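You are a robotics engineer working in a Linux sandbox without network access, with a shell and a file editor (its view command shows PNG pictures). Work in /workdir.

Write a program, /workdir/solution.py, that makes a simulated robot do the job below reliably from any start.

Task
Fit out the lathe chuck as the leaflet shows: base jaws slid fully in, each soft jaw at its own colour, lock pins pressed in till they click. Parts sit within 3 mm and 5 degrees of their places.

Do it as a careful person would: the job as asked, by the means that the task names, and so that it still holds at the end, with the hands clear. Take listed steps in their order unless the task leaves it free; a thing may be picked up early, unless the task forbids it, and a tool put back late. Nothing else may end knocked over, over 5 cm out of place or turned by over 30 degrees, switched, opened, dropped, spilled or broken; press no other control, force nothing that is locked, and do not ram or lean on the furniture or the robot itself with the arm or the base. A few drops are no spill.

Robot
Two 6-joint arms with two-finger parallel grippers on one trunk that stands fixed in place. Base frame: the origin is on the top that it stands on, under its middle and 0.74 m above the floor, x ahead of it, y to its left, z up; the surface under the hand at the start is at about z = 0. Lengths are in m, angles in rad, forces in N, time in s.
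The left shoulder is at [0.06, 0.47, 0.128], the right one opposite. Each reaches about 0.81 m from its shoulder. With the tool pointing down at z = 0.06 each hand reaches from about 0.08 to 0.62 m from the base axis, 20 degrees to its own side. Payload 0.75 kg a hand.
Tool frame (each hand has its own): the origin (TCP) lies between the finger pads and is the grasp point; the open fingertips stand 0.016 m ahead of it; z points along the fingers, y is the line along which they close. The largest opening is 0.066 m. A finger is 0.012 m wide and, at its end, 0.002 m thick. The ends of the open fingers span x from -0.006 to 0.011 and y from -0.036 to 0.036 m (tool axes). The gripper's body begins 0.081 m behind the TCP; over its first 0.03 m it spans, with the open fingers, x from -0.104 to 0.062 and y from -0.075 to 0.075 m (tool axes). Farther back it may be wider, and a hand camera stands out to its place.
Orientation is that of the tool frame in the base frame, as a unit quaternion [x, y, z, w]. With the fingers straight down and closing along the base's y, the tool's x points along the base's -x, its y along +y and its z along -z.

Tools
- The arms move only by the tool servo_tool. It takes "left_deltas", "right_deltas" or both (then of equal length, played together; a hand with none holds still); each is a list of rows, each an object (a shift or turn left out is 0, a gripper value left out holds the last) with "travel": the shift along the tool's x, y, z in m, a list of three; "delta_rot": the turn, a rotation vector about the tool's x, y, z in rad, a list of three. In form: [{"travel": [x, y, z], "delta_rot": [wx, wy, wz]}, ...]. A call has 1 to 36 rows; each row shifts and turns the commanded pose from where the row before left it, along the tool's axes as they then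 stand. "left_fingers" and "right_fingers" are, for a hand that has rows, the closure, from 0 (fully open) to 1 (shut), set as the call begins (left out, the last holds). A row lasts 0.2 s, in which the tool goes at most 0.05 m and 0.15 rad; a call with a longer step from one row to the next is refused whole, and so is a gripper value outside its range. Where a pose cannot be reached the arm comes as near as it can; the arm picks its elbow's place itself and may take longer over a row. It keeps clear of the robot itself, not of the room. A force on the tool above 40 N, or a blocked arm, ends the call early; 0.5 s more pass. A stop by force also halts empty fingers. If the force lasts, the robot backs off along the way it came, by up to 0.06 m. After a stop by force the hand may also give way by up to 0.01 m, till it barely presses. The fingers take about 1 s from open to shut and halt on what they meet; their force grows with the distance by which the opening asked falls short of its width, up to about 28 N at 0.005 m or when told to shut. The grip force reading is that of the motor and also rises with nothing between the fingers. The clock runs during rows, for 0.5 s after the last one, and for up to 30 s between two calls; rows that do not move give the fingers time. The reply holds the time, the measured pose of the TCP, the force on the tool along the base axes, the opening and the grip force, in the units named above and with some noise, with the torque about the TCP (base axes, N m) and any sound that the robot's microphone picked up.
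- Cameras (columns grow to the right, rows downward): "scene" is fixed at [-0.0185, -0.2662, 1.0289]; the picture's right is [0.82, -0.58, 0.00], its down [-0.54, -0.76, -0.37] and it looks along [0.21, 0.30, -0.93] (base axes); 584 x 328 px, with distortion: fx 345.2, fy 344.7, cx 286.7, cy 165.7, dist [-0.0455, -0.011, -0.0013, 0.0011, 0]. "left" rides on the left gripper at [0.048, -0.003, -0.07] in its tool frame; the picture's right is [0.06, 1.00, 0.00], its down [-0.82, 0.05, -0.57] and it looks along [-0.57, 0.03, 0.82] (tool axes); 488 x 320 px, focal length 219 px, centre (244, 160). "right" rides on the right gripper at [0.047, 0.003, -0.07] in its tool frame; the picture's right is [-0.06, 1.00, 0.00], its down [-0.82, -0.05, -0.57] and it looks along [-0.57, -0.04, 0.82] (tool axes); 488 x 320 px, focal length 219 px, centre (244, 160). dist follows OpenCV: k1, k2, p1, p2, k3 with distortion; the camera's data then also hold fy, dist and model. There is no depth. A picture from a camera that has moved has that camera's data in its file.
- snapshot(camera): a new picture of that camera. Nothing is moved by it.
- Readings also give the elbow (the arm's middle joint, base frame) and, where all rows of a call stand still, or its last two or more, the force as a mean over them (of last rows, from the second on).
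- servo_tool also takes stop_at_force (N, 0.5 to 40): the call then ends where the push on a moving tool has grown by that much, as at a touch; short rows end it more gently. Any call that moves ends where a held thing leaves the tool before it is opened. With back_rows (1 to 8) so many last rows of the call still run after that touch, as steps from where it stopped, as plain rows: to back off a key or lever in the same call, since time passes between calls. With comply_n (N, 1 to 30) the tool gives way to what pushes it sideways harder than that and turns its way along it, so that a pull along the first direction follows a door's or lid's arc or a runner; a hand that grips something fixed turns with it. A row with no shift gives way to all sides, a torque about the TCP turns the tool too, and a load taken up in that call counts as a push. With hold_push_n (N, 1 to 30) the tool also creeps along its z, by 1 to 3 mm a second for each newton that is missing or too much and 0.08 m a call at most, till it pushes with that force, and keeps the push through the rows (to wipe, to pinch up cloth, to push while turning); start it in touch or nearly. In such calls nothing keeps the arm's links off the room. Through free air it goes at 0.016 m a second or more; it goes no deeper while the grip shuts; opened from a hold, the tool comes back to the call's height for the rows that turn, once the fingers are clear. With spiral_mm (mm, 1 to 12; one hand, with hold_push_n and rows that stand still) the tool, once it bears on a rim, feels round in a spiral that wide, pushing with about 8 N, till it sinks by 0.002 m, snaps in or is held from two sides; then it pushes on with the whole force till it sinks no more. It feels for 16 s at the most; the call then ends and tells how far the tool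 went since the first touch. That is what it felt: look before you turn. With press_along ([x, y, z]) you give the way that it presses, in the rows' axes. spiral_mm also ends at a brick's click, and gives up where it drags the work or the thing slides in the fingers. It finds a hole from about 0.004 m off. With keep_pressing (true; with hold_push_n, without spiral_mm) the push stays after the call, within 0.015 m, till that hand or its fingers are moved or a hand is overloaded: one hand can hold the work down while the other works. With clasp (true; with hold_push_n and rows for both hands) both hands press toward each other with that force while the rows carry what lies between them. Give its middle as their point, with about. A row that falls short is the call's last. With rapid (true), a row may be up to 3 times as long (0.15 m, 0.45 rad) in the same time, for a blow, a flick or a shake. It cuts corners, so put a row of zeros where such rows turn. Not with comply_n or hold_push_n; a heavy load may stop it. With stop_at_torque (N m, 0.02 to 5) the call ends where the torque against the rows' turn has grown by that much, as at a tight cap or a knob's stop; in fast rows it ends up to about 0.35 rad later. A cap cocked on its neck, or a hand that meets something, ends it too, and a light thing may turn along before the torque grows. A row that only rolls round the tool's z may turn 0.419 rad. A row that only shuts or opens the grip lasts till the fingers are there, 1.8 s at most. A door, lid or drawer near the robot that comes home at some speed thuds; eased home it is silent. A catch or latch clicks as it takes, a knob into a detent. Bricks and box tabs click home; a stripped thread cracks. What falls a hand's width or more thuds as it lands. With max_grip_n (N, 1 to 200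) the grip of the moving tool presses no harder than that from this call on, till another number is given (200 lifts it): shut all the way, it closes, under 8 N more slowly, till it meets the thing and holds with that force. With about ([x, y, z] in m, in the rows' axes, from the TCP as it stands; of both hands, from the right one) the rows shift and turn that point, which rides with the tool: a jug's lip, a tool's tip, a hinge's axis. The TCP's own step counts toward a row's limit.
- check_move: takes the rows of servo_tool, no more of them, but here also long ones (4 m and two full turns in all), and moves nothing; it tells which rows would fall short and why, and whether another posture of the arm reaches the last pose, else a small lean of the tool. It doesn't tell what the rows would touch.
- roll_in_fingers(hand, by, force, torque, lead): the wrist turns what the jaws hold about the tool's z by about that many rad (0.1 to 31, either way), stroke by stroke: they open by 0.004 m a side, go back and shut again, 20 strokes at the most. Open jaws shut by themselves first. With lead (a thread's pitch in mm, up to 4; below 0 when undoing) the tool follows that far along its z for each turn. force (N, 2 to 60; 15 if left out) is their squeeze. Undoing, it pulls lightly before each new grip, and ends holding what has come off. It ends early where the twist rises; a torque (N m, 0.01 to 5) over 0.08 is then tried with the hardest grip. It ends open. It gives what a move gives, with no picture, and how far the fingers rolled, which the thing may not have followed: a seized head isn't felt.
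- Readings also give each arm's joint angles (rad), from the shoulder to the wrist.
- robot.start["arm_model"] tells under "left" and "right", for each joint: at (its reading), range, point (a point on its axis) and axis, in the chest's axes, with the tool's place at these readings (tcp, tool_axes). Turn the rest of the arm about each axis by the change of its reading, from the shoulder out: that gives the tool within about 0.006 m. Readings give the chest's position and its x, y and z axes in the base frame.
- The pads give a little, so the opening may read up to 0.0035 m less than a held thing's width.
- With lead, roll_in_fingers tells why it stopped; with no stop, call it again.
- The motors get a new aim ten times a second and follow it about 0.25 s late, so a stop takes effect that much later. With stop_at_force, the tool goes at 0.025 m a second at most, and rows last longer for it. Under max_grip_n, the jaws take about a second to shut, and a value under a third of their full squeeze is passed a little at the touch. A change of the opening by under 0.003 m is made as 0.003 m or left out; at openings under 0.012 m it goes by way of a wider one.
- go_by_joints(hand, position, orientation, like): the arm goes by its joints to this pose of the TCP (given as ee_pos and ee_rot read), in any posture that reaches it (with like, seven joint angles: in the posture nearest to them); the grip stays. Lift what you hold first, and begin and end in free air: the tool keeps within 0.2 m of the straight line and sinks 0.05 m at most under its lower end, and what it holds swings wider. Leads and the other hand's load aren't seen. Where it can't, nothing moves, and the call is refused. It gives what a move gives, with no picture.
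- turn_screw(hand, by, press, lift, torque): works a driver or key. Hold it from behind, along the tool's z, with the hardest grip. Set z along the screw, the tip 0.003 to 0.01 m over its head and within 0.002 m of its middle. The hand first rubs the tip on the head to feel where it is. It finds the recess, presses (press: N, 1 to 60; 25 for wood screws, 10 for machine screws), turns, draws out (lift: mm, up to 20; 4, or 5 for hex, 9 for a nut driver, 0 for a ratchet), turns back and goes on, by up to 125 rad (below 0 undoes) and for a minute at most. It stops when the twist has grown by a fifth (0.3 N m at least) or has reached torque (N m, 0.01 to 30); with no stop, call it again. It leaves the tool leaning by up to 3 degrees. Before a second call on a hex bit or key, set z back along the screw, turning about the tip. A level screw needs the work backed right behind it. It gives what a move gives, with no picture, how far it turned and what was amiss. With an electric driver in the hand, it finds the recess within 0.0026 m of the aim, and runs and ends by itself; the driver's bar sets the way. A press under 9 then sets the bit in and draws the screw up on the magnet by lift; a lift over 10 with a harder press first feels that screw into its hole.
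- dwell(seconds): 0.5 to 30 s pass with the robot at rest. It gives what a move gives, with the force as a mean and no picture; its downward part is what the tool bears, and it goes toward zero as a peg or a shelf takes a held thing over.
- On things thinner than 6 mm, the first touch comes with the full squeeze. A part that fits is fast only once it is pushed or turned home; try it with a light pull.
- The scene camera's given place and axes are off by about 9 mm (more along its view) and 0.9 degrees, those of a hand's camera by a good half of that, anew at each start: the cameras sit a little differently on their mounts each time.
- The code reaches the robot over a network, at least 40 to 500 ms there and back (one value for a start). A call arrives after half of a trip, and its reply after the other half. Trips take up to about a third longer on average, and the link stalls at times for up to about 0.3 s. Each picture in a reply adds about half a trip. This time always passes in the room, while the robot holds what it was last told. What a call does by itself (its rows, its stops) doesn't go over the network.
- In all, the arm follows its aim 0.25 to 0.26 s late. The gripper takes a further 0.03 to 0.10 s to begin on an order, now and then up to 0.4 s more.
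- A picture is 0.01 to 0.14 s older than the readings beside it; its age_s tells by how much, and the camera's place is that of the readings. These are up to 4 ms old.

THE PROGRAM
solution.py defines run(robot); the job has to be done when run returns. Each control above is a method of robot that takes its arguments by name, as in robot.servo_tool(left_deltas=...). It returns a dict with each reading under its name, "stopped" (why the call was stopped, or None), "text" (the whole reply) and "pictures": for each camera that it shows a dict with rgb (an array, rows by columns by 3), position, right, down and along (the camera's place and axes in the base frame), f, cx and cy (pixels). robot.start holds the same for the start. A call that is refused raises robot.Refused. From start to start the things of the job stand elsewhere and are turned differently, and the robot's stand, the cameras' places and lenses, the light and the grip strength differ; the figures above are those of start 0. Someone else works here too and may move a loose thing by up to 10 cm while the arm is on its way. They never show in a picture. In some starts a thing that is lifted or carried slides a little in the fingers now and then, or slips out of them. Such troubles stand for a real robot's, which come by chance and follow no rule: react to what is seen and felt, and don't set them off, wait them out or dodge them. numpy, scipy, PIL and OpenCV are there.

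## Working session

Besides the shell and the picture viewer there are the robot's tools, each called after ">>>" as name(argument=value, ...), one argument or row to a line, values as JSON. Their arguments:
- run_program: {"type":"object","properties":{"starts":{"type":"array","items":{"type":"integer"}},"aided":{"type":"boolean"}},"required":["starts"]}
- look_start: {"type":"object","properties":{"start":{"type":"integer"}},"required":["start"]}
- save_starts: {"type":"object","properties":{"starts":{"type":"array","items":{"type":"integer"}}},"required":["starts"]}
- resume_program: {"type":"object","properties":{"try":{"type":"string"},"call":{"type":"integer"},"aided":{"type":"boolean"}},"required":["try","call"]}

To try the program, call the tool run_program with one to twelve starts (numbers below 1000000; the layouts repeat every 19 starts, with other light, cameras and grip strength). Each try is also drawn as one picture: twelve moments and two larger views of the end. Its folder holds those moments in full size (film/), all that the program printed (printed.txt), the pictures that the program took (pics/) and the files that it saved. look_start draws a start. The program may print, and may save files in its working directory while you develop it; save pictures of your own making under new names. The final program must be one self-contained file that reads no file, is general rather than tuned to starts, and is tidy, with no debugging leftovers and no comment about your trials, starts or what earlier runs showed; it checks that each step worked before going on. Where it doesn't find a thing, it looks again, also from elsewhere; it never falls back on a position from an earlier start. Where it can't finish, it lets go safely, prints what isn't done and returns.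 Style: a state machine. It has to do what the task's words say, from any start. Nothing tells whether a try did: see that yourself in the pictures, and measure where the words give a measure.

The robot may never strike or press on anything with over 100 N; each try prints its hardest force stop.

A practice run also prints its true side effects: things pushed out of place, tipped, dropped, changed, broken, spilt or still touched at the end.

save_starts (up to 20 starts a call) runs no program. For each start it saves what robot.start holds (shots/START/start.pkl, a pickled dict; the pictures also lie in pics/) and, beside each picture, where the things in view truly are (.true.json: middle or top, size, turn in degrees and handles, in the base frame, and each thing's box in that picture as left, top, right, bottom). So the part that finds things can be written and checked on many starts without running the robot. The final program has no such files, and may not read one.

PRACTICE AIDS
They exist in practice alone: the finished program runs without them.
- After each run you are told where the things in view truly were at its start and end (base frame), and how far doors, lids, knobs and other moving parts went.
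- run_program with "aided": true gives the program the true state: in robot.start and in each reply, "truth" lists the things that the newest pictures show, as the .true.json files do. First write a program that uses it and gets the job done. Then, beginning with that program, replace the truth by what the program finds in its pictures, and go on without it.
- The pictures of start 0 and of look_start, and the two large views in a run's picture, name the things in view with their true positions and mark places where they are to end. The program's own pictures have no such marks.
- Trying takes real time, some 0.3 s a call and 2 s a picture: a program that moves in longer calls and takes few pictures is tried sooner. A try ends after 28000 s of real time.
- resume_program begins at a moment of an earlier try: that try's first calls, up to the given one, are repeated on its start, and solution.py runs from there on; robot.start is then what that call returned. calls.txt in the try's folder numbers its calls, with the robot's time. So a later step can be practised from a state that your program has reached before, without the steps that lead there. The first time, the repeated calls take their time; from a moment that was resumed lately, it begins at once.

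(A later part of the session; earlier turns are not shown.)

>>> run_program(
  starts=[1,2,3,4,5,6],
  aided=true,
)

```text
start 1: the program ran to its end; ended at 1226 s after 512 calls; force stops 0; side effects: none; picture: runs/015_start1/film.png
truly, at the start (base frame, m): brass work stop middle [0.433, 0.312, 0.022], turned 58.0 degrees; base jaw middle [0.17, 0.153, 0.02], turned -113.0 degrees; red soft jaw middle [0.146, -0.119, 0.012], turned -157.0 degrees; base jaw middle [0.314, 0.156, 0.02], turned 35.0 degrees; blue soft jaw middle [0.274, -0.14, 0.012], turned -108.0 degrees; base jaw middle [0.402, 0.075, 0.02], turned -53.0 degrees; green soft jaw middle [0.025, -0.142, 0.012], turned -178.0 degrees; lock pin middle [0.116, -0.294, 0.007], turned 27.0 degrees; lock pin middle [0.197, -0.227, 0.007], turned -166.0 degrees; lock pin middle [0.413, -0.281, 0.007], turned -113.0 degrees; black pin stand middle [0.36, -0.314, 0.02], turned -85.0 degrees; leaflet middle [0.587, 0.04, 0.133], turned -99.0 degrees; safety goggles middle [0.62, -0.5, 0.037], turned -102.0 degrees
truly, at the end (base frame, m): brass work stop middle [0.245, 0.0, 0.076], turned 29.0 degrees; base jaw middle [0.191, 0.0, 0.074], turned -180.0 degrees; red soft jaw middle [0.192, 0.0, 0.092], turned -180.0 degrees; blue soft jaw middle [0.271, -0.046, 0.092], turned -60.0 degrees; green soft jaw middle [0.271, 0.045, 0.092], turned 60.0 degrees; lock pin middle [0.116, -0.294, 0.007], turned 27.0 degrees; lock pin middle [0.197, -0.227, 0.007], turned -166.0 degrees; lock pin middle [0.413, -0.281, 0.007], turned -113.0 degrees; black pin stand middle [0.36, -0.314, 0.02], turned -85.0 degrees; safety goggles middle [0.62, -0.5, 0.037], turned -102.0 degrees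; oil can middle [0.62, 0.501, 0.093], turned -70.0 degrees
++++-++--- search [214 check: the red soft jaw is not in its place] search search search search

start 2: the program ran to its end; ended at 525 s after 266 calls; force stops 0; side effects: none; picture: runs/015_start2/film.png
truly, at the start (base frame, m): brass work stop middle [0.264, 0.446, 0.022], turned -5.0 degrees; base jaw middle [0.134, 0.228, 0.02], turned -52.0 degrees; red soft jaw middle [0.296, -0.091, 0.012], turned 47.0 degrees; base jaw middle [0.299, 0.27, 0.02], turned -4.0 degrees; blue soft jaw middle [0.429, -0.202, 0.012], turned -165.0 degrees; base jaw middle [0.366, 0.202, 0.02], turned 20.0 degrees; green soft jaw middle [0.137, -0.035, 0.012], turned -33.0 degrees; lock pin middle [0.214, -0.255, 0.007], turned -55.0 degrees; lock pin middle [0.283, -0.215, 0.007], turned -135.0 degrees; lock pin middle [0.411, -0.28, 0.007], turned 136.0 degrees; black pin stand middle [0.305, -0.255, 0.02], turned -90.0 degrees; leaflet middle [0.6, 0.155, 0.133], turned -95.0 degrees
truly, at the end (base frame, m): brass work stop middle [0.295, 0.05, 0.076], turned 31.0 degrees; base jaw middle [0.405, 0.245, 0.013], turned -144.0 degrees; red soft jaw middle [0.296, -0.091, 0.012], turned 47.0 degrees; base jaw middle [0.241, 0.05, 0.074], turned -180.0 degrees; blue soft jaw middle [0.429, -0.202, 0.012], turned -165.0 degrees; base jaw middle [0.322, 0.003, 0.074], turned -60.0 degrees; green soft jaw middle [0.137, -0.035, 0.012], turned -33.0 degrees; lock pin middle [0.214, -0.255, 0.007], turned -55.0 degrees; lock pin middle [0.283, -0.215, 0.007], turned -135.0 degrees; lock pin middle [0.411, -0.28, 0.007], turned 136.0 degrees; black pin stand middle [0.305, -0.255, 0.02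], turned -90.0 degrees; safety goggles middle [0.67, -0.45, 0.037], turned -102.0 degrees
++-+------ search [173 insert: the base jaw has slipped out] [176 check: the base jaw at green is not in its place] search [194 grasp: the fingers did not close on the part] [203 grasp: the fingers did not close on the part] [213 grasp: the fingers did not close on the part] [218 approach: the base jaw is not where it was] search [229 grasp: the fingers did not close on the part] [238 grasp: the fingers did not close on the part] [251 grasp: the fingers did not close on the part] [261 grasp: the fingers did not close on the part]

start 3: the program ran to its end; ended at 1041 s after 418 calls; force stops 0; side effects: none; picture: runs/015_start3/film.png
truly, at the start (base frame, m): brass work stop middle [0.221, 0.381, 0.022], turned -52.0 degrees; base jaw middle [0.074, 0.115, 0.02], turned -157.0 degrees; red soft jaw middle [0.267, -0.209, 0.012], turned -77.0 degrees; base jaw middle [0.095, 0.237, 0.02], turned 84.0 degrees; blue soft jaw middle [0.36, -0.133, 0.012], turned -62.0 degrees; base jaw middle [0.385, 0.276, 0.02], turned 157.0 degrees; green soft jaw middle [0.114, -0.117, 0.012], turned 141.0 degrees; lock pin middle [0.156, -0.26, 0.007], turned 112.0 degrees; lock pin middle [0.207, -0.241, 0.007], turned 41.0 degrees; lock pin middle [0.275, -0.27, 0.007], turned -131.0 degrees; leaflet middle [0.531, -0.062, 0.133], turned -99.0 degrees; black pin stand middle [0.255, -0.305, 0.02], turned -90.0 degrees
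truly, at the end (base frame, m): brass work stop middle [0.245, 0.0, 0.076], turned 110.0 degrees; base jaw middle [0.272, -0.047, 0.074], turned -60.0 degrees; red soft jaw middle [0.192, 0.0, 0.092], turned 180.0 degrees; base jaw middle [0.272, 0.047, 0.074], turned 60.0 degrees; blue soft jaw middle [0.271, -0.045, 0.092], turned -60.0 degrees; base jaw middle [0.19, 0.0, 0.074], turned -180.0 degrees; green soft jaw middle [0.271, 0.045, 0.092], turned 60.0 degrees; lock pin middle [0.192, 0.0, 0.097], turned -26.0 degrees; lock pin middle [0.271, 0.045, 0.097], turned -175.0 degrees; lock pin middle [0.271, -0.045, 0.097], turned -170.0 degrees; black pin stand middle [0.255, -0.305, 0.02], turned -90.0 degrees; safety goggles middle [0.62, -0.5, 0.037], turned -102.0 degrees
++++++++++ relay relay relay

start 4: the program ran to its end; ended at 731 s after 346 calls; force stops 0; side effects: none; picture: runs/015_start4/film.png
truly, at the start (base frame, m): brass work stop middle [0.321, 0.254, 0.022], turned 13.0 degrees; base jaw middle [0.032, 0.235, 0.02], turned 100.0 degrees; red soft jaw middle [0.282, -0.104, 0.012], turned 83.0 degrees; base jaw middle [0.133, 0.208, 0.02], turned -131.0 degrees; blue soft jaw middle [0.323, -0.185, 0.012], turned -36.0 degrees; base jaw middle [0.232, 0.274, 0.02], turned -49.0 degrees; green soft jaw middle [0.027, -0.128, 0.012], turned 139.0 degrees; lock pin middle [0.146, -0.312, 0.007], turned -69.0 degrees; lock pin middle [0.225, -0.34, 0.007], turned -114.0 degrees; lock pin middle [0.317, -0.296, 0.007], turned -57.0 degrees; safety goggles middle [0.57, -0.45, 0.037], turned -102.0 degrees; leaflet middle [0.524, -0.024, 0.133], turned -75.0 degrees; black pin stand middle [0.205, -0.255,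 0.02], turned -90.0 degrees
truly, at the end (base frame, m): brass work stop middle [0.195, 0.05, 0.076], turned 172.0 degrees; base jaw middle [0.141, 0.05, 0.074], turned -180.0 degrees; red soft jaw middle [0.143, 0.05, 0.092], turned -180.0 degrees; base jaw middle [0.222, 0.003, 0.074], turned -60.0 degrees; blue soft jaw middle [0.221, 0.005, 0.092], turned -60.0 degrees; green soft jaw middle [0.221, 0.095, 0.092], turned 60.0 degrees; lock pin middle [0.221, 0.005, 0.097], turned -62.0 degrees; lock pin middle [0.221, 0.095, 0.097], turned -48.0 degrees; lock pin middle [0.143, 0.05, 0.097], turned -33.0 degrees; black pin stand middle [0.205, -0.255, 0.02], turned -90.0 degrees; safety goggles middle [0.57, -0.45, 0.037], turned -102.0 degrees; oil can middle [0.57, 0.55, 0.093], turned -70.0 degrees
++++++++++ relay

start 5: the program ran to its end; ended at 2014 s after 818 calls; force stops 0; side effects: none; picture: runs/015_start5/film.png
truly, at the start (base frame, m): brass work stop middle [0.317, 0.255, 0.022], turned -29.0 degrees; base jaw middle [0.193, 0.178, 0.02], turned 146.0 degrees; red soft jaw middle [0.268, -0.204, 0.012], turned -53.0 degrees; base jaw middle [0.343, 0.113, 0.02], turned -43.0 degrees; blue soft jaw middle [0.428, -0.294, 0.012], turned 78.0 degrees; base jaw middle [0.397, 0.248, 0.02], turned 145.0 degrees; green soft jaw middle [0.063, -0.171, 0.012], turned -99.0 degrees; lock pin middle [0.176, -0.305, 0.007], turned 112.0 degrees; lock pin middle [0.238, -0.388, 0.032], turned -78.0 degrees; lock pin middle [0.311, -0.354, 0.007], turned -126.0 degrees; oil can middle [0.67, 0.451, 0.093], turned -70.0 degrees; black pin stand middle [0.238, -0.388, 0.02], turned -78.0 degrees
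truly, at the end (base frame, m): brass work stop middle [0.295, -0.049, 0.076], turned 81.0 degrees; base jaw middle [0.314, -0.085, 0.09], turned -61.0 degrees; red soft jaw middle [0.268, -0.204, 0.012], turned -53.0 degrees; base jaw middle [0.241, -0.05, 0.074], turned -180.0 degrees; blue soft jaw middle [0.428, -0.294, 0.012], turned 78.0 degrees; base jaw middle [0.232, -0.55, 0.013], turned 133.0 degrees; green soft jaw middle [0.063, -0.171, 0.012], turned -99.0 degrees; lock pin middle [0.176, -0.305, 0.007], turned 112.0 degrees; lock pin middle [0.238, -0.388, 0.032], turned -78.0 degrees; lock pin middle [0.311, -0.354, 0.007], turned -126.0 degrees; black pin stand middle [0.238, -0.388, 0.02], turned -78.0 degrees; safety goggles middle [0.67, -0.55, 0.037], turned -102.0 degrees
++-------- [93 grasp: the base jaw did not come up] search [102 grasp: the base jaw did not come up] search [111 bring: the left arm was stopped on its way] search [140 check: the base jaw at blue is not in its place] search search search search relay [464 bring: the right arm was stopped on its way] [477 insert: the base jaw at blue is blocked] [490 insert: the base jaw at blue is blocked] [502 insert: the base jaw at blue is blocked] [511 insert: the base jaw at blue is blocked] [523 insert: the base jaw at blue is blocked] [524 finish: the right arm was stopped on its way] search search search search [817 approach: the base jaw is not where it was]

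start 6: the program ran to its end; ended at 862 s after 372 calls; force stops 0; side effects: none; picture: runs/015_start6/film.png
truly, at the start (base frame, m): brass work stop middle [0.376, 0.285, 0.022], turned 144.0 degrees; base jaw middle [0.148, 0.133, 0.02], turned -106.0 degrees; red soft jaw middle [0.35, -0.087, 0.012], turned -98.0 degrees; base jaw middle [0.298, 0.235, 0.02], turned -134.0 degrees; blue soft jaw middle [0.382, -0.222, 0.012], turned -3.0 degrees; base jaw middle [0.406, 0.162, 0.02], turned 72.0 degrees; green soft jaw middle [0.192, -0.049, 0.012], turned 146.0 degrees; lock pin middle [0.217, -0.304, 0.007], turned 149.0 degrees; lock pin middle [0.202, -0.236, 0.032], turned -92.0 degrees; lock pin middle [0.409, -0.27, 0.007], turned 67.0 degrees; black pin stand middle [0.202, -0.236, 0.02], turned -92.0 degrees; leaflet middle [0.599, 0.004, 0.133], turned -87.0 degrees; safety goggles middle [0.67, -0.45, 0.037], turned -102.0 degrees
truly, at the end (base frame, m): brass work stop middle [0.295, 0.05, 0.076], turned 146.0 degrees; red soft jaw middle [0.242, 0.05, 0.092], turned 180.0 degrees; base jaw middle [0.322, 0.003, 0.074], turned -60.0 degrees; blue soft jaw middle [0.322, 0.005, 0.092], turned -60.0 degrees; base jaw middle [0.24, 0.05, 0.074], turned -180.0 degrees; green soft jaw middle [0.321, 0.096, 0.092], turned 60.0 degrees; lock pin middle [0.321, 0.005, 0.097], turned -60.0 degrees; lock pin middle [0.242, 0.05, 0.097], turned 30.0 degrees; lock pin middle [0.409, -0.27, 0.007], turned 67.0 degrees; black pin stand middle [0.202, -0.236, 0.02], turned -92.0 degrees; safety goggles middle [0.67, -0.45, 0.037], turned -102.0 degrees
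++++++++-+ search [257 approach: the lock pin is not where it was] search [261 approach: the lock pin is not where it was] search [265 approach: the lock pin is not where it was] search [269 approach: the lock pin is not where it was] search [273 approach: the lock pin is not where it was] search [277 approach: the lock pin is not where it was] search [281 approach: the lock pin is not where it was] search [285 approach: the lock pin is not where it was] search [289 approach: the lock pin is not where it was] search [293 approach: the lock pin is not where it was] search [348 insert: the lock pin at blue is blocked]
```

```bash
cd /workdir; ls; wc -l src/*.py dev/*.py; cat dev/mk.sh; ls runs | tail -20
```

```text
__pycache__
dev
pics
runs
shots
solution.py
src
start0
view
    81 src/a_head.py
   249 src/b_shape.py
   182 src/c_arm.py
   239 src/d_view.py
    97 src/e_cell.py
   108 src/f_part.py
   252 src/g_find.py
   149 src/h_plan.py
   150 src/i_place.py
   315 src/j_job.py
    78 dev/base0.py
    23 dev/c1.py
    14 dev/cam.py
    11 dev/crop.py
    19 dev/e1.py
    40 dev/e2.py
    16 dev/e3.py
    17 dev/e4.py
    16 dev/e5.py
   160 dev/geo.py
    11 dev/lmont.py
    81 dev/log.py
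    26 dev/m1.py
    35 dev/m2.py
    14 dev/mont.py
    10 dev/mont2.py
    56 dev/off.py
    24 dev/p1.py
    22 dev/p2.py
     7 dev/q1.py
    16 dev/q2.py
    18 dev/q3.py
    12 dev/q4.py
    10 dev/q5.py
    36 dev/q6.py
    11 dev/q7.py
    18 dev/t.py
    15 dev/t1.py
     3 dev/v.py
  2641 total
#!/bin/bash
# dev build; optional arg: state file to resume from
cd /workdir
( cat src/*.py dev/log.py; echo; echo "def run(robot):"; if [ -n "$1" ]; then echo "    drive(robot,'/workdir/runs/$1.pkl')"; else echo "    drive(robot)"; fi ) > solution.py
python3 -m py_compile solution.py
007_start7
008_start0
008_start4
009_start0
010_start0
011_start1
011_start13
011_start16
011_start17
011_start4
011_start5
012_start0
013_start0
014_start0
015_start1
015_start2
015_start3
015_start4
015_start5
015_start6
```

```bash
cd /workdir; cat src/a_head.py src/b_shape.py src/c_arm.py
```

```text
"""Fits out the lathe chuck: work stop, base jaws, soft jaws and lock pins, in the leaflet's order."""
import collections
import copy
import functools
import itertools

import cv2
import numpy as np
from scipy.optimize import least_squares
from scipy.spatial.transform import Rotation

MM = 0.001
DEG = np.pi / 180


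# ---------------------------------------------------------------- poses

def turn(vector):
    return cv2.Rodrigues(np.asarray(vector, float))[0]


def turn_vector(matrix):
    sine = np.array([matrix[2, 1] - matrix[1, 2], matrix[0, 2] - matrix[2, 0], matrix[1, 0] - matrix[0, 1]]) / 2
    cosine = (np.trace(matrix) - 1) / 2
    if cosine < -0.9:
        return Rotation.from_matrix(matrix).as_rotvec()
    return unit(sine) * np.arctan2(norm(sine), cosine)


def rot_x(angle):
    return turn([angle, 0, 0])


def rot_y(angle):
    return turn([0, angle, 0])


def rot_z(angle):
    return turn([0, 0, angle])


def pose(position=(0, 0, 0), rotation=None):
    matrix = np.eye(4)
    matrix[:3, 3] = position
    if rotation is not None:
        matrix[:3, :3] = rotation
    return matrix


def inv(matrix):
    return pose(-matrix[:3, :3].T @ matrix[:3, 3], matrix[:3, :3].T)


def carry(matrix, points):
    return np.asarray(points, float) @ matrix[:3, :3].T + matrix[:3, 3]


def step_pose(step):
    """The pose that a shift and a rotation vector, six numbers, stand for."""
    return pose(step[:3], turn(step[3:]))


def pose_step(matrix):
    return np.r_[matrix[:3, 3], turn_vector(matrix[:3, :3])]


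def heading(matrix):
    return np.arctan2(matrix[1, 0], matrix[0, 0])


def wrap(angle):
    return (angle + np.pi) % (2 * np.pi) - np.pi


def norm(vector):
    return float(np.linalg.norm(vector))


def unit(vector):
    return np.asarray(vector, float) / max(norm(vector), 1e-12)



# ---------------------------------------------------------------- shapes

class Shape:
    """Sample points on a thing's edges, and the convex solids that it is made of. Built in mm, kept in m."""

    def __init__(self, spacing=1.5):
        self.spacing = spacing
        self.points, self.tangents = np.zeros((0, 3)), np.zeros((0, 3))
        self.planes, self.offsets, self.firsts = np.zeros((0, 3)), np.zeros(0), []
        self.rods, self.corners = [], []

    def add(self, points, tangents):
        self.points = np.vstack([self.points, points * MM])
        self.tangents = np.vstack([self.tangents, tangents])

    def shares(self, length, least=1):
        count = max(least, round(length / self.spacing))
        return (np.arange(count) + 0.5) / count

    def line(self, start, end):
        span = np.subtract(end, start)
        shares = self.shares(norm(span))
        self.add(start + shares[:, None] * span, np.tile(unit(span), (len(shares), 1)))

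    def chain(self, outline, z):
        for start, end in zip(outline, outline[1:]):
            self.line([*start, z], [*end, z])

    def arc(self, x, y, z, radius, start=0.0, end=2 * np.pi):
        angle = start + self.shares(radius * (end - start), 8) * (end - start)
        cos, sin, zero = np.cos(angle), np.sin(angle), np.zeros(len(angle))
        self.add(np.c_[x + radius * cos, y + radius * sin, z + zero], np.c_[-sin, cos, zero])

    def solid(self, outline, low, high):
        """A convex upright prism; its outline runs counter-clockwise."""
        outline = np.array(outline, float) * MM
        side = np.roll(outline, -1, 0) - outline
        normals = np.c_[side[:, 1], -side[:, 0]] / np.linalg.norm(side, axis=1)[:, None]
        self.firsts.append(len(self.planes))
        self.planes = np.vstack([self.planes, np.c_[normals, np.zeros(len(outline))], [0, 0, 1], [0, 0, -1]])
        self.offsets = np.r_[self.offsets, (normals * outline).sum(1), high * MM, -low * MM]
        self.corners.append(np.array([[*corner, z * MM] for corner in outline for z in (low, high)]))

    def block(self, outline, low, high):
        self.solid(outline, low, high)
        for z in (low, high):
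            self.chain(outline + outline[:1], z)
        for corner in outline:
            self.line([*corner, low], [*corner, high])

    def rod(self, x, y, radius, low, high):
        """An upright cylinder, whose outline depends on where it is seen from."""
        self.solid(ring(x, y, radius), low, high)
        self.rods.append((np.array([x, y]) * MM, radius * MM, (low + self.shares(high - low) * (high - low)) * MM))

    def edges(self, eye):
        """The edge points that an eye at this place sees, and their directions."""
        points, tangents = [self.points], [self.tangents]
        for centre, radius, heights in self.rods:
            away = eye[:2] - centre
            if norm(away) <= radius:
                continue
            for angle in np.arctan2(away[1], away[0]) + np.array([1, -1]) * np.arccos(radius / norm(away)):
                place = centre + radius * np.array([np.cos(angle), np.sin(angle)])
                points.append(np.c_[np.tile(place, (len(heights), 1)), heights])
                tangents.append(np.tile([0.0, 0.0, 1.0], (len(heights), 1)))
        points, tangents = np.vstack(points), np.vstack(tangents)
        seen = ~self.hides(eye, points, -0.25 * MM)
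        return points[seen], tangents[seen]

    def hides(self, eye, points, grow):
        """Which of the points lie in or behind a solid."""
        if not self.firsts or not len(points):
            return np.zeros(len(points), bool)
        rate = (eye - points) @ self.planes.T
        share = (self.offsets + grow - points @ self.planes.T) / np.where(np.abs(rate) < 1e-12, 1e-12, rate)
        inward = rate <= -1e-12
        enter = np.maximum.reduceat(np.where(inward, share, 0.0), self.firsts, axis=1)
        leave = np.minimum.reduceat(np.where(inward, 1.0, share), self.firsts, axis=1)
        return (np.maximum(enter, 0.0) < np.minimum(leave, 1.0)).any(1)

    def gaps(self, points):
        """How far each point is from the nearest solid, at least."""
        return np.maximum.reduceat(points @ self.planes.T - self.offsets, self.firsts, axis=1).min(1)


def ring(x, y, radius):
    angle = np.arange(20) * np.pi / 10
    return np.c_[x + radius * np.cos(angle), y + radius * np.sin(angle)]


def turned(outline, angle):
    return [tuple(rot_z(angle)[:2, :2] @ corner) for corner in outline]


def mirrored(half):
    """A counter-clockwise outline from its corners on the +y side, listed from -x to +x."""
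    return [(x, -y) for x, y in half] + half[::-1]


# A jaw's frame has x toward its outer end and z up from its foot; the chuck's lies in the middle of its face.
SLOT_ANGLES = (0.0, 120 * DEG, -120 * DEG)
DOT = (62.0, 27.0)
SLOT_DEPTH = 15.9


def chuck_shape():
    shape = Shape(2.5)
    mouth = np.arcsin(16 / 85)
    for angle in SLOT_ANGLES:
        shape.chain(turned([(82, 16), (71.3, 16), (66, 10.86), (24.2, 10.86), (24.2, -10.86), (66, -10.86),
                            (71.3, -16), (82, -16)], angle), 0)
        for side in (1, -1):
            lip = [(24.2, side * 10.86), (66, side * 10.86), (71.3, side * 16), (24.2, side * 16)]
            shape.solid(turned(lip[::side], angle), -8.07, 0)
            shape.chain(turned(lip[:3], angle), -8.07)
            shape.chain(turned([(83.5, side * 16), (24.2, side * 16)], angle), -SLOT_DEPTH)
            shape.arc(*turned([(DOT[0], side * DOT[1])], angle)[0], 0, 6.1)
        shape.arc(*turned([(58, 0)], angle + 60 * DEG)[0], 0, 7.55)
        start, end = angle + mouth, angle + 120 * DEG - mouth
        shape.arc(0, 0, 0, 83.55, start, end)
        shape.arc(0, 0, -1.65, 85, start, end)
        shape.arc(0, 0, -SLOT_DEPTH, 85, angle - mouth, start)
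        rim = [(83.55 * np.cos(step), 83.55 * np.sin(step)) for step in np.linspace(start, end, 10)]
        shape.solid(rim + turned([(24.2, -16)], angle + 120 * DEG) + turned([(24.2, 16)], angle), -SLOT_DEPTH, 0)
    hub = [corner for angle in SLOT_ANGLES for corner in turned([(24.2, -16), (24.2, 16)], angle)]
    shape.solid(hub, -SLOT_DEPTH, 0)
    shape.arc(0, 0, 0, 20.8)
    shape.rod(0, 0, 85, -58.3, -SLOT_DEPTH)
    shape.rod(0, 0, 99.7, -70, -58.3)
    return shape


def stop_shape():
    shape = Shape()
    shape.rod(0, 0, 19.5, 1.4, 15.6)
    shape.rod(0, 0, 9.73, 15.6, 43.6)
    for z, radius in ((1.4, 19.5), (15.6, 19.5), (43.6, 9.73)):
        shape.arc(0, 0, z, radius)
    return shape


def base_jaw_shape():
    shape = Shape()
    shape.block(mirrored([(-30, 12.2), (-26.7, 15.5), (30, 15.5)]), 0, 7)
    shape.block(mirrored([(-30, 7.7), (-27.2, 10.53), (30, 10.53)]), 7, 29.8)
    shape.arc(-1.7, 0, 29.8, 4.36)
    shape.rod(19.1, 0, 4, 29.8, 38.6)
    shape.arc(19.1, 0, 38.6, 4)
    return shape


def soft_jaw_shape():
    shape = Shape()
    nose = mirrored([(-32, 5), (-28.4, 10.2), (-25, 15), (32, 15)])
    shape.block(mirrored([(-16, 15), (32, 15)]), 15.5, 23.8)
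    shape.solid(nose, 0, 15.5)
    shape.chain([(-16, 15)] + nose[5:] + nose[:3] + [(-16, -15)], 15.5)
    shape.chain(nose[5:] + nose[:3], 3.8)
    for side in (15, -15):
        shape.line([-25, side, 0], [32, side, 0])
        for x in (-25, 32):
            shape.line([x, side, 0], [x, side, 15.5])
    shape.line([32, -11, 3.8], [32, 11, 3.8])
    for x in (-0.77, 20.5):
        shape.arc(x, 0, 23.8, 4.6)
    return shape


def pin_shape():
    """The pin's frame lies under its head, z toward the head."""
    shape = Shape(1.0)
    shape.rod(0, 0, 7.9, 0, 14.7)
    shape.rod(0, 0, 4, -29.4, 0)
    shape.solid(ring(0, 0, 6.9), 14.7, 15.9)
    shape.solid(ring(0, 0, 2.5), -31.1, -29.4)
    for z, radius in ((0, 7.9), (14.7, 7.9), (15.9, 6.9), (15.9, 3.6), (-29.4, 4), (-31.1, 2.5)):
        shape.arc(0, 0, z, radius)
    return shape


def stand_shape():
    shape = Shape(2.5)
    shape.block(mirrored([(-21.85, 68), (21.85, 68)]), 0, 38.7)
    for y in (-46, 0, 46):
        shape.arc(0, y, 38.7, 4.5)
    return shape


def leaflet_shape():
    """A tent card; its frame has x away from the robot, y downward and z along the ridge."""
    shape = Shape(8)
    shape.block([(-96.5, 0), (0, -265), (96.5, 0)], -210, 210)
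    return shape


def post_shape(*stages):
    shape = Shape(10)
    for radius, low, high in stages:
        shape.rod(0, 0, radius, low, high)
    return shape


# ---------------------------------------------------------------- the gripper, in its own frame

FINGER_TIP = np.array([[8.8, 0, 16.0], [-1.7, 0, 16.0]])
FINGER_STAGES = ((16.0, -1.7, 8.8, 0.0, 2.5), (-12.0, -11.2, 14.4, 2.7, 13.1), (-55.0, -31.0, 26.0, 5.0, 24.0))
GRIPPER_BOXES = (((-37, -75, -100), (20, 75, -62)), ((20, -12, -97), (62, 12, -71)),
                 ((-104, -24, -132), (-60, 24, -86)), ((-37, -42, -215), (25, 42, -100)))


def finger_points(opening, side, spacing):
    """Points on the outside of one finger."""
    stages = np.array(FINGER_STAGES)[::-1]
    points = []
    for z in np.r_[np.arange(16.0, -12, -spacing), np.linspace(-12, -55, 5)]:
        low, high, inner, outer = (np.interp(z, stages[:, 0], stages[:, column]) for column in range(1, 5))
        points += [(x, side * y, z) for x in (low, (low + high) / 2, high) for y in (inner, outer)]
    return np.array(points) * MM + [0, side * opening / 2, 0]


def finger_outline(opening):
    """The fingers' edges that the hand's camera sees against what lies behind them."""
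    shape = Shape()
    for side in (1, -1):
        near, far, far_up, near_up = np.vstack([FINGER_TIP, [-11.2, 2.7, -12.0], [14.4, 13.1, -12.0]]) \
            * [1, side, 1] + [0, side * opening / MM / 2, 0]
        shape.line(near, far)
        shape.line(far, far_up)
        shape.line(near, near_up)
    return shape


def body_points():
    points = [(x, y, z) for x, z in ((-88, -81), (-111, -112)) for y in (-24, 0, 24)]
    for low, high in GRIPPER_BOXES:
        axes = [np.linspace(start, end, 2 + (end - start) // 28) for start, end in zip(low, high)]
        points += [point for point in itertools.product(*axes) if np.any(np.equal(point, low) | np.equal(point, high))]
    return np.array(points) * MM


GRIPPER_BODY = body_points()


@functools.lru_cache(maxsize=None)
def gripper_points(opening_mm):
    return np.vstack([finger_points(opening_mm * MM, side, 4.0) for side in (1, -1)] + [GRIPPER_BODY])


# ---------------------------------------------------------------- the arms

SHOULDER = {"left": np.array([0.06, 0.47, 0.128]), "right": np.array([0.06, -0.47, 0.128])}
UPPER_ARM = np.array([0.0595, 0.0, 0.3])
FOREARM = 0.3
TOOL_LENGTH = 0.2
JOINT_AXES = (2, 1, 1, 2, 1, 2)
JOINT_LOW = np.array([-2.97, -1.70, 0.30, -2.97, -1.75, -2.97])
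JOINT_HIGH = np.array([2.97, 1.15, 3.00, 2.97, 2.13, 2.97])
STIFFNESS = np.array([43.0, 265.0, 227.0, 10.4, 37.0, 10.4])
FULL_OPENING = 0.066
DOWN = np.diag([-1.0, 1.0, -1.0])


def links(hand, joints):
    """The frame of each joint, from the shoulder out, and last that of the tool."""
    frame, frames = pose(SHOULDER[hand]), []
    shifts = (0, 0, UPPER_ARM, 0, (0, 0, FOREARM), 0)
    for axis, shift, angle in zip(JOINT_AXES, shifts, joints):
        frame = frame @ pose(shift, turn(np.eye(3)[axis] * angle))
        frames.append(frame)
    return frames + [frame @ pose((0, 0, TOOL_LENGTH))]


def forward(hand, joints):
    return links(hand, joints)[-1]


def jacobian(hand, joints):
    *frames, tool = links(hand, joints)
    axes = np.array([frame[:3, axis] for frame, axis in zip(frames, JOINT_AXES)])
    levers = tool[:3, 3] - np.array([frame[:3, 3] for frame in frames])
    return np.c_[np.cross(axes, levers), axes].T


def inverse(hand, tool):
    """The joint angles, elbow up, that bring the tool to this pose; None where it is out of reach."""
    wrist = tool[:3, 3] - TOOL_LENGTH * tool[:3, 2] - SHOULDER[hand]
    upper, skew = norm(UPPER_ARM), np.arctan2(UPPER_ARM[0], UPPER_ARM[2])
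    cosine = (wrist @ wrist - upper ** 2 - FOREARM ** 2) / (2 * upper * FOREARM)
    if abs(cosine) >= 1:
        return None
    bend = np.arccos(cosine)
    lean = np.arctan2(norm(wrist[:2]), wrist[2]) - np.arctan2(FOREARM * np.sin(bend), upper + FOREARM * cosine)
    waist = np.arctan2(wrist[1], wrist[0])
    rest = (rot_z(waist) @ rot_y(lean + bend)).T @ tool[:3, :3]
    return np.array([waist, lean - skew, bend + skew, np.arctan2(rest[1, 2], rest[0, 2]),
                     np.arccos(np.clip(rest[2, 2], -1, 1)), np.arctan2(rest[2, 1], -rest[2, 0])])


def facing(yaw, pitch=0.0):
    """Fingers down, the camera looking toward yaw; a pitch swings the fingertips that way."""
    return rot_z(yaw) @ rot_y(-pitch) @ DOWN


def allowed(joints):
    """Inside the joints' ranges, and away from the stretched wrist."""
    return joints is not None and np.all((joints > JOINT_LOW) & (joints < JOINT_HIGH)) and joints[4] > 0.3


def shifted(frame, shift):
    return pose(shift) @ frame


def camera_pose(picture):
    left, _, right = np.linalg.svd(np.array([picture["right"], picture["down"], picture["along"]]).T)
    return pose(picture["position"], left @ right)


class Arm:
    """One arm. Its joints lag within a band of slack around their aim, which every move allows for."""

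    def __init__(self, robot, hand):
        self.robot, self.hand = robot, hand
        self.side = 1 if hand == "left" else -1
        self.offsets = np.zeros(6)
        self.read(robot.start)
        self.mount = self.finger_mount = inv(self.tool) @ camera_pose(robot.start["pictures"][hand])
        self.aim = self.reading.copy()
        self.sag, self.doubt = np.zeros(6), (0.3 * DEG) ** 2
        self.load = self.hold = None
        self.clicks = 0

    @property
    def joints(self):
        return self.reading + self.offsets

    @property
    def tool(self):
        return forward(self.hand, self.joints)

    def read(self, reply):
        """Takes the joint angles from a reply, sharpened by the tool's pose, which has more digits."""
        signs = np.array([-self.side, 1, 1, -self.side, 1, -self.side])
        joints = np.array(reply[self.hand + "_joint angles"])[[0, 1, 3, 4, 5, 6]] * signs
        tool = forward(self.hand, joints)
        rotation = Rotation.from_quat(reply[self.hand + "_ee_rot"]).as_matrix()
        miss = np.r_[reply[self.hand + "_ee_pos"] - tool[:3, 3], turn_vector(rotation @ tool[:3, :3].T)]
        weights = 1 / np.repeat([0.12 * MM, 0.001], 3)
        system = np.vstack([jacobian(self.hand, joints) * weights[:, None], np.eye(6) / 0.0005])
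        self.reading = joints + np.linalg.lstsq(system, np.r_[miss * weights, np.zeros(6)], rcond=None)[0]
        self.opening = reply[self.hand + "_gripper_width"]
        self.reply = reply

    def rows(self, aims):
        """Rows of servo_tool that lead the command through these joint angles."""
        rows = []
        for aim in aims:
            whole = pose_step(inv(forward(self.hand, self.aim)) @ forward(self.hand, aim))
            count = 1 + int(max(norm(whole[:3]) / 0.045, norm(whole[3:]) / 0.135))
            poses = [forward(self.hand, between) for between in np.linspace(self.aim, aim, count + 1)]
            for before, after in zip(poses, poses[1:]):
                step = pose_step(inv(before) @ after)
                rows.append({"travel": step[:3].tolist(), "delta_rot": step[3:].tolist()})
            self.aim = np.array(aim)
        return rows

    def send(self, aims, opening=None, **options):
        """Plays the aims, and tells whether all of them were played."""
        rows = self.rows(aims)
        if opening is not None:
            options[self.hand + "_fingers"] = float(np.clip(1 - opening / FULL_OPENING, 0, 1))
        for first in range(0, len(rows), 36):
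            self.read(self.robot.servo_tool(**{self.hand + "_deltas": rows[first:first + 36]}, **options))
            self.clicks += any(sound in self.reply["text"] for sound in ("click", "snap"))
            if self.reply["stopped"]:
                self.aim, self.doubt = self.reading.copy(), (0.5 * DEG) ** 2
                return False
        return True

    def slack(self, joints):
        radius = norm((links(self.hand, joints)[4][:3, 3] - SHOULDER[self.hand])[:2])
        return np.array([0.11, max(1.62 * radius, 0.35), 0.45, 0.16, 0.13, 0.16]) * DEG

    def follow(self, path, opening=None, free=True, **options):
        """Goes along a path of joint angles. In free air, what is left over at its end tells how the joints sag."""
        path = np.vstack([self.joints, path])
        index = np.arange(1, len(path))
        trend = path[np.minimum(index + 1, len(path) - 1)] - path[np.maximum(index - 2, 0)]
        leads = np.clip(trend / (0.08 * DEG), -1, 1) * [self.slack(joints) for joints in path[1:]]
        aims = path[1:] - self.offsets - self.sag
        done = self.send([*(aims + leads), aims[-1] + leads[-1], aims[-1]], opening, **options)
        self.doubt += (0.04 * DEG) ** 2 + (0.008 * min(np.abs(path[-1] - path[0]).max(), 1.0)) ** 2
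        if done and free:
            gain = self.doubt / (self.doubt + (0.15 * DEG) ** 2)
            self.sag = self.sag + gain * np.clip(self.joints - path[-1], -2 * DEG, 2 * DEG)
            self.doubt *= 1 - gain
        return done

    def line_path(self, start, goal, step):
        shift, twist = goal[:3, 3] - start[:3, 3], turn_vector(start[:3, :3].T @ goal[:3, :3])
        count = 1 + int(max(norm(shift), 0.15 * norm(twist)) / step)
        path = [inverse(self.hand, pose(start[:3, 3] + share * shift, start[:3, :3] @ turn(share * twist)))
                for share in np.arange(1, count + 1) / count]
        return [joints for joints in path if joints is not None] or [self.joints]

    def line(self, goal, step=12 * MM, **options):
        """Takes the tool straight to a pose, by so much a row."""
        return self.follow(self.line_path(self.tool, goal, step), **options)

    def settle(self, goal, within, tries=4):
        """Corrects until the tool is that near to the pose."""
        for _ in range(tries):
            miss = pose_step(inv(goal) @ self.tool)
            if norm(miss[:3]) < within and norm(miss[3:]) < 10 * within:
                return
            self.line(goal)

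    def push(self, goal, force, step, **options):
        """Goes straight to a pose, then leans on what is there with a force: the joints act as springs."""
        path = self.line_path(self.tool, goal, step)
        rates = jacobian(self.hand, path[-1])[:3]
        wind_up = rates.T @ force / STIFFNESS
        count = 1 + int(norm(rates @ wind_up) / step)
        return self.follow(path + [path[-1] + wind_up * (index + 1) / count for index in range(count)], free=False, **options)

    def set_opening(self, opening):
        """Opens or shuts the fingers, with the arm at ease where it is."""
        self.send([self.reading - self.sag] * 5, opening)
        self.doubt += (0.2 * DEG) ** 2
```

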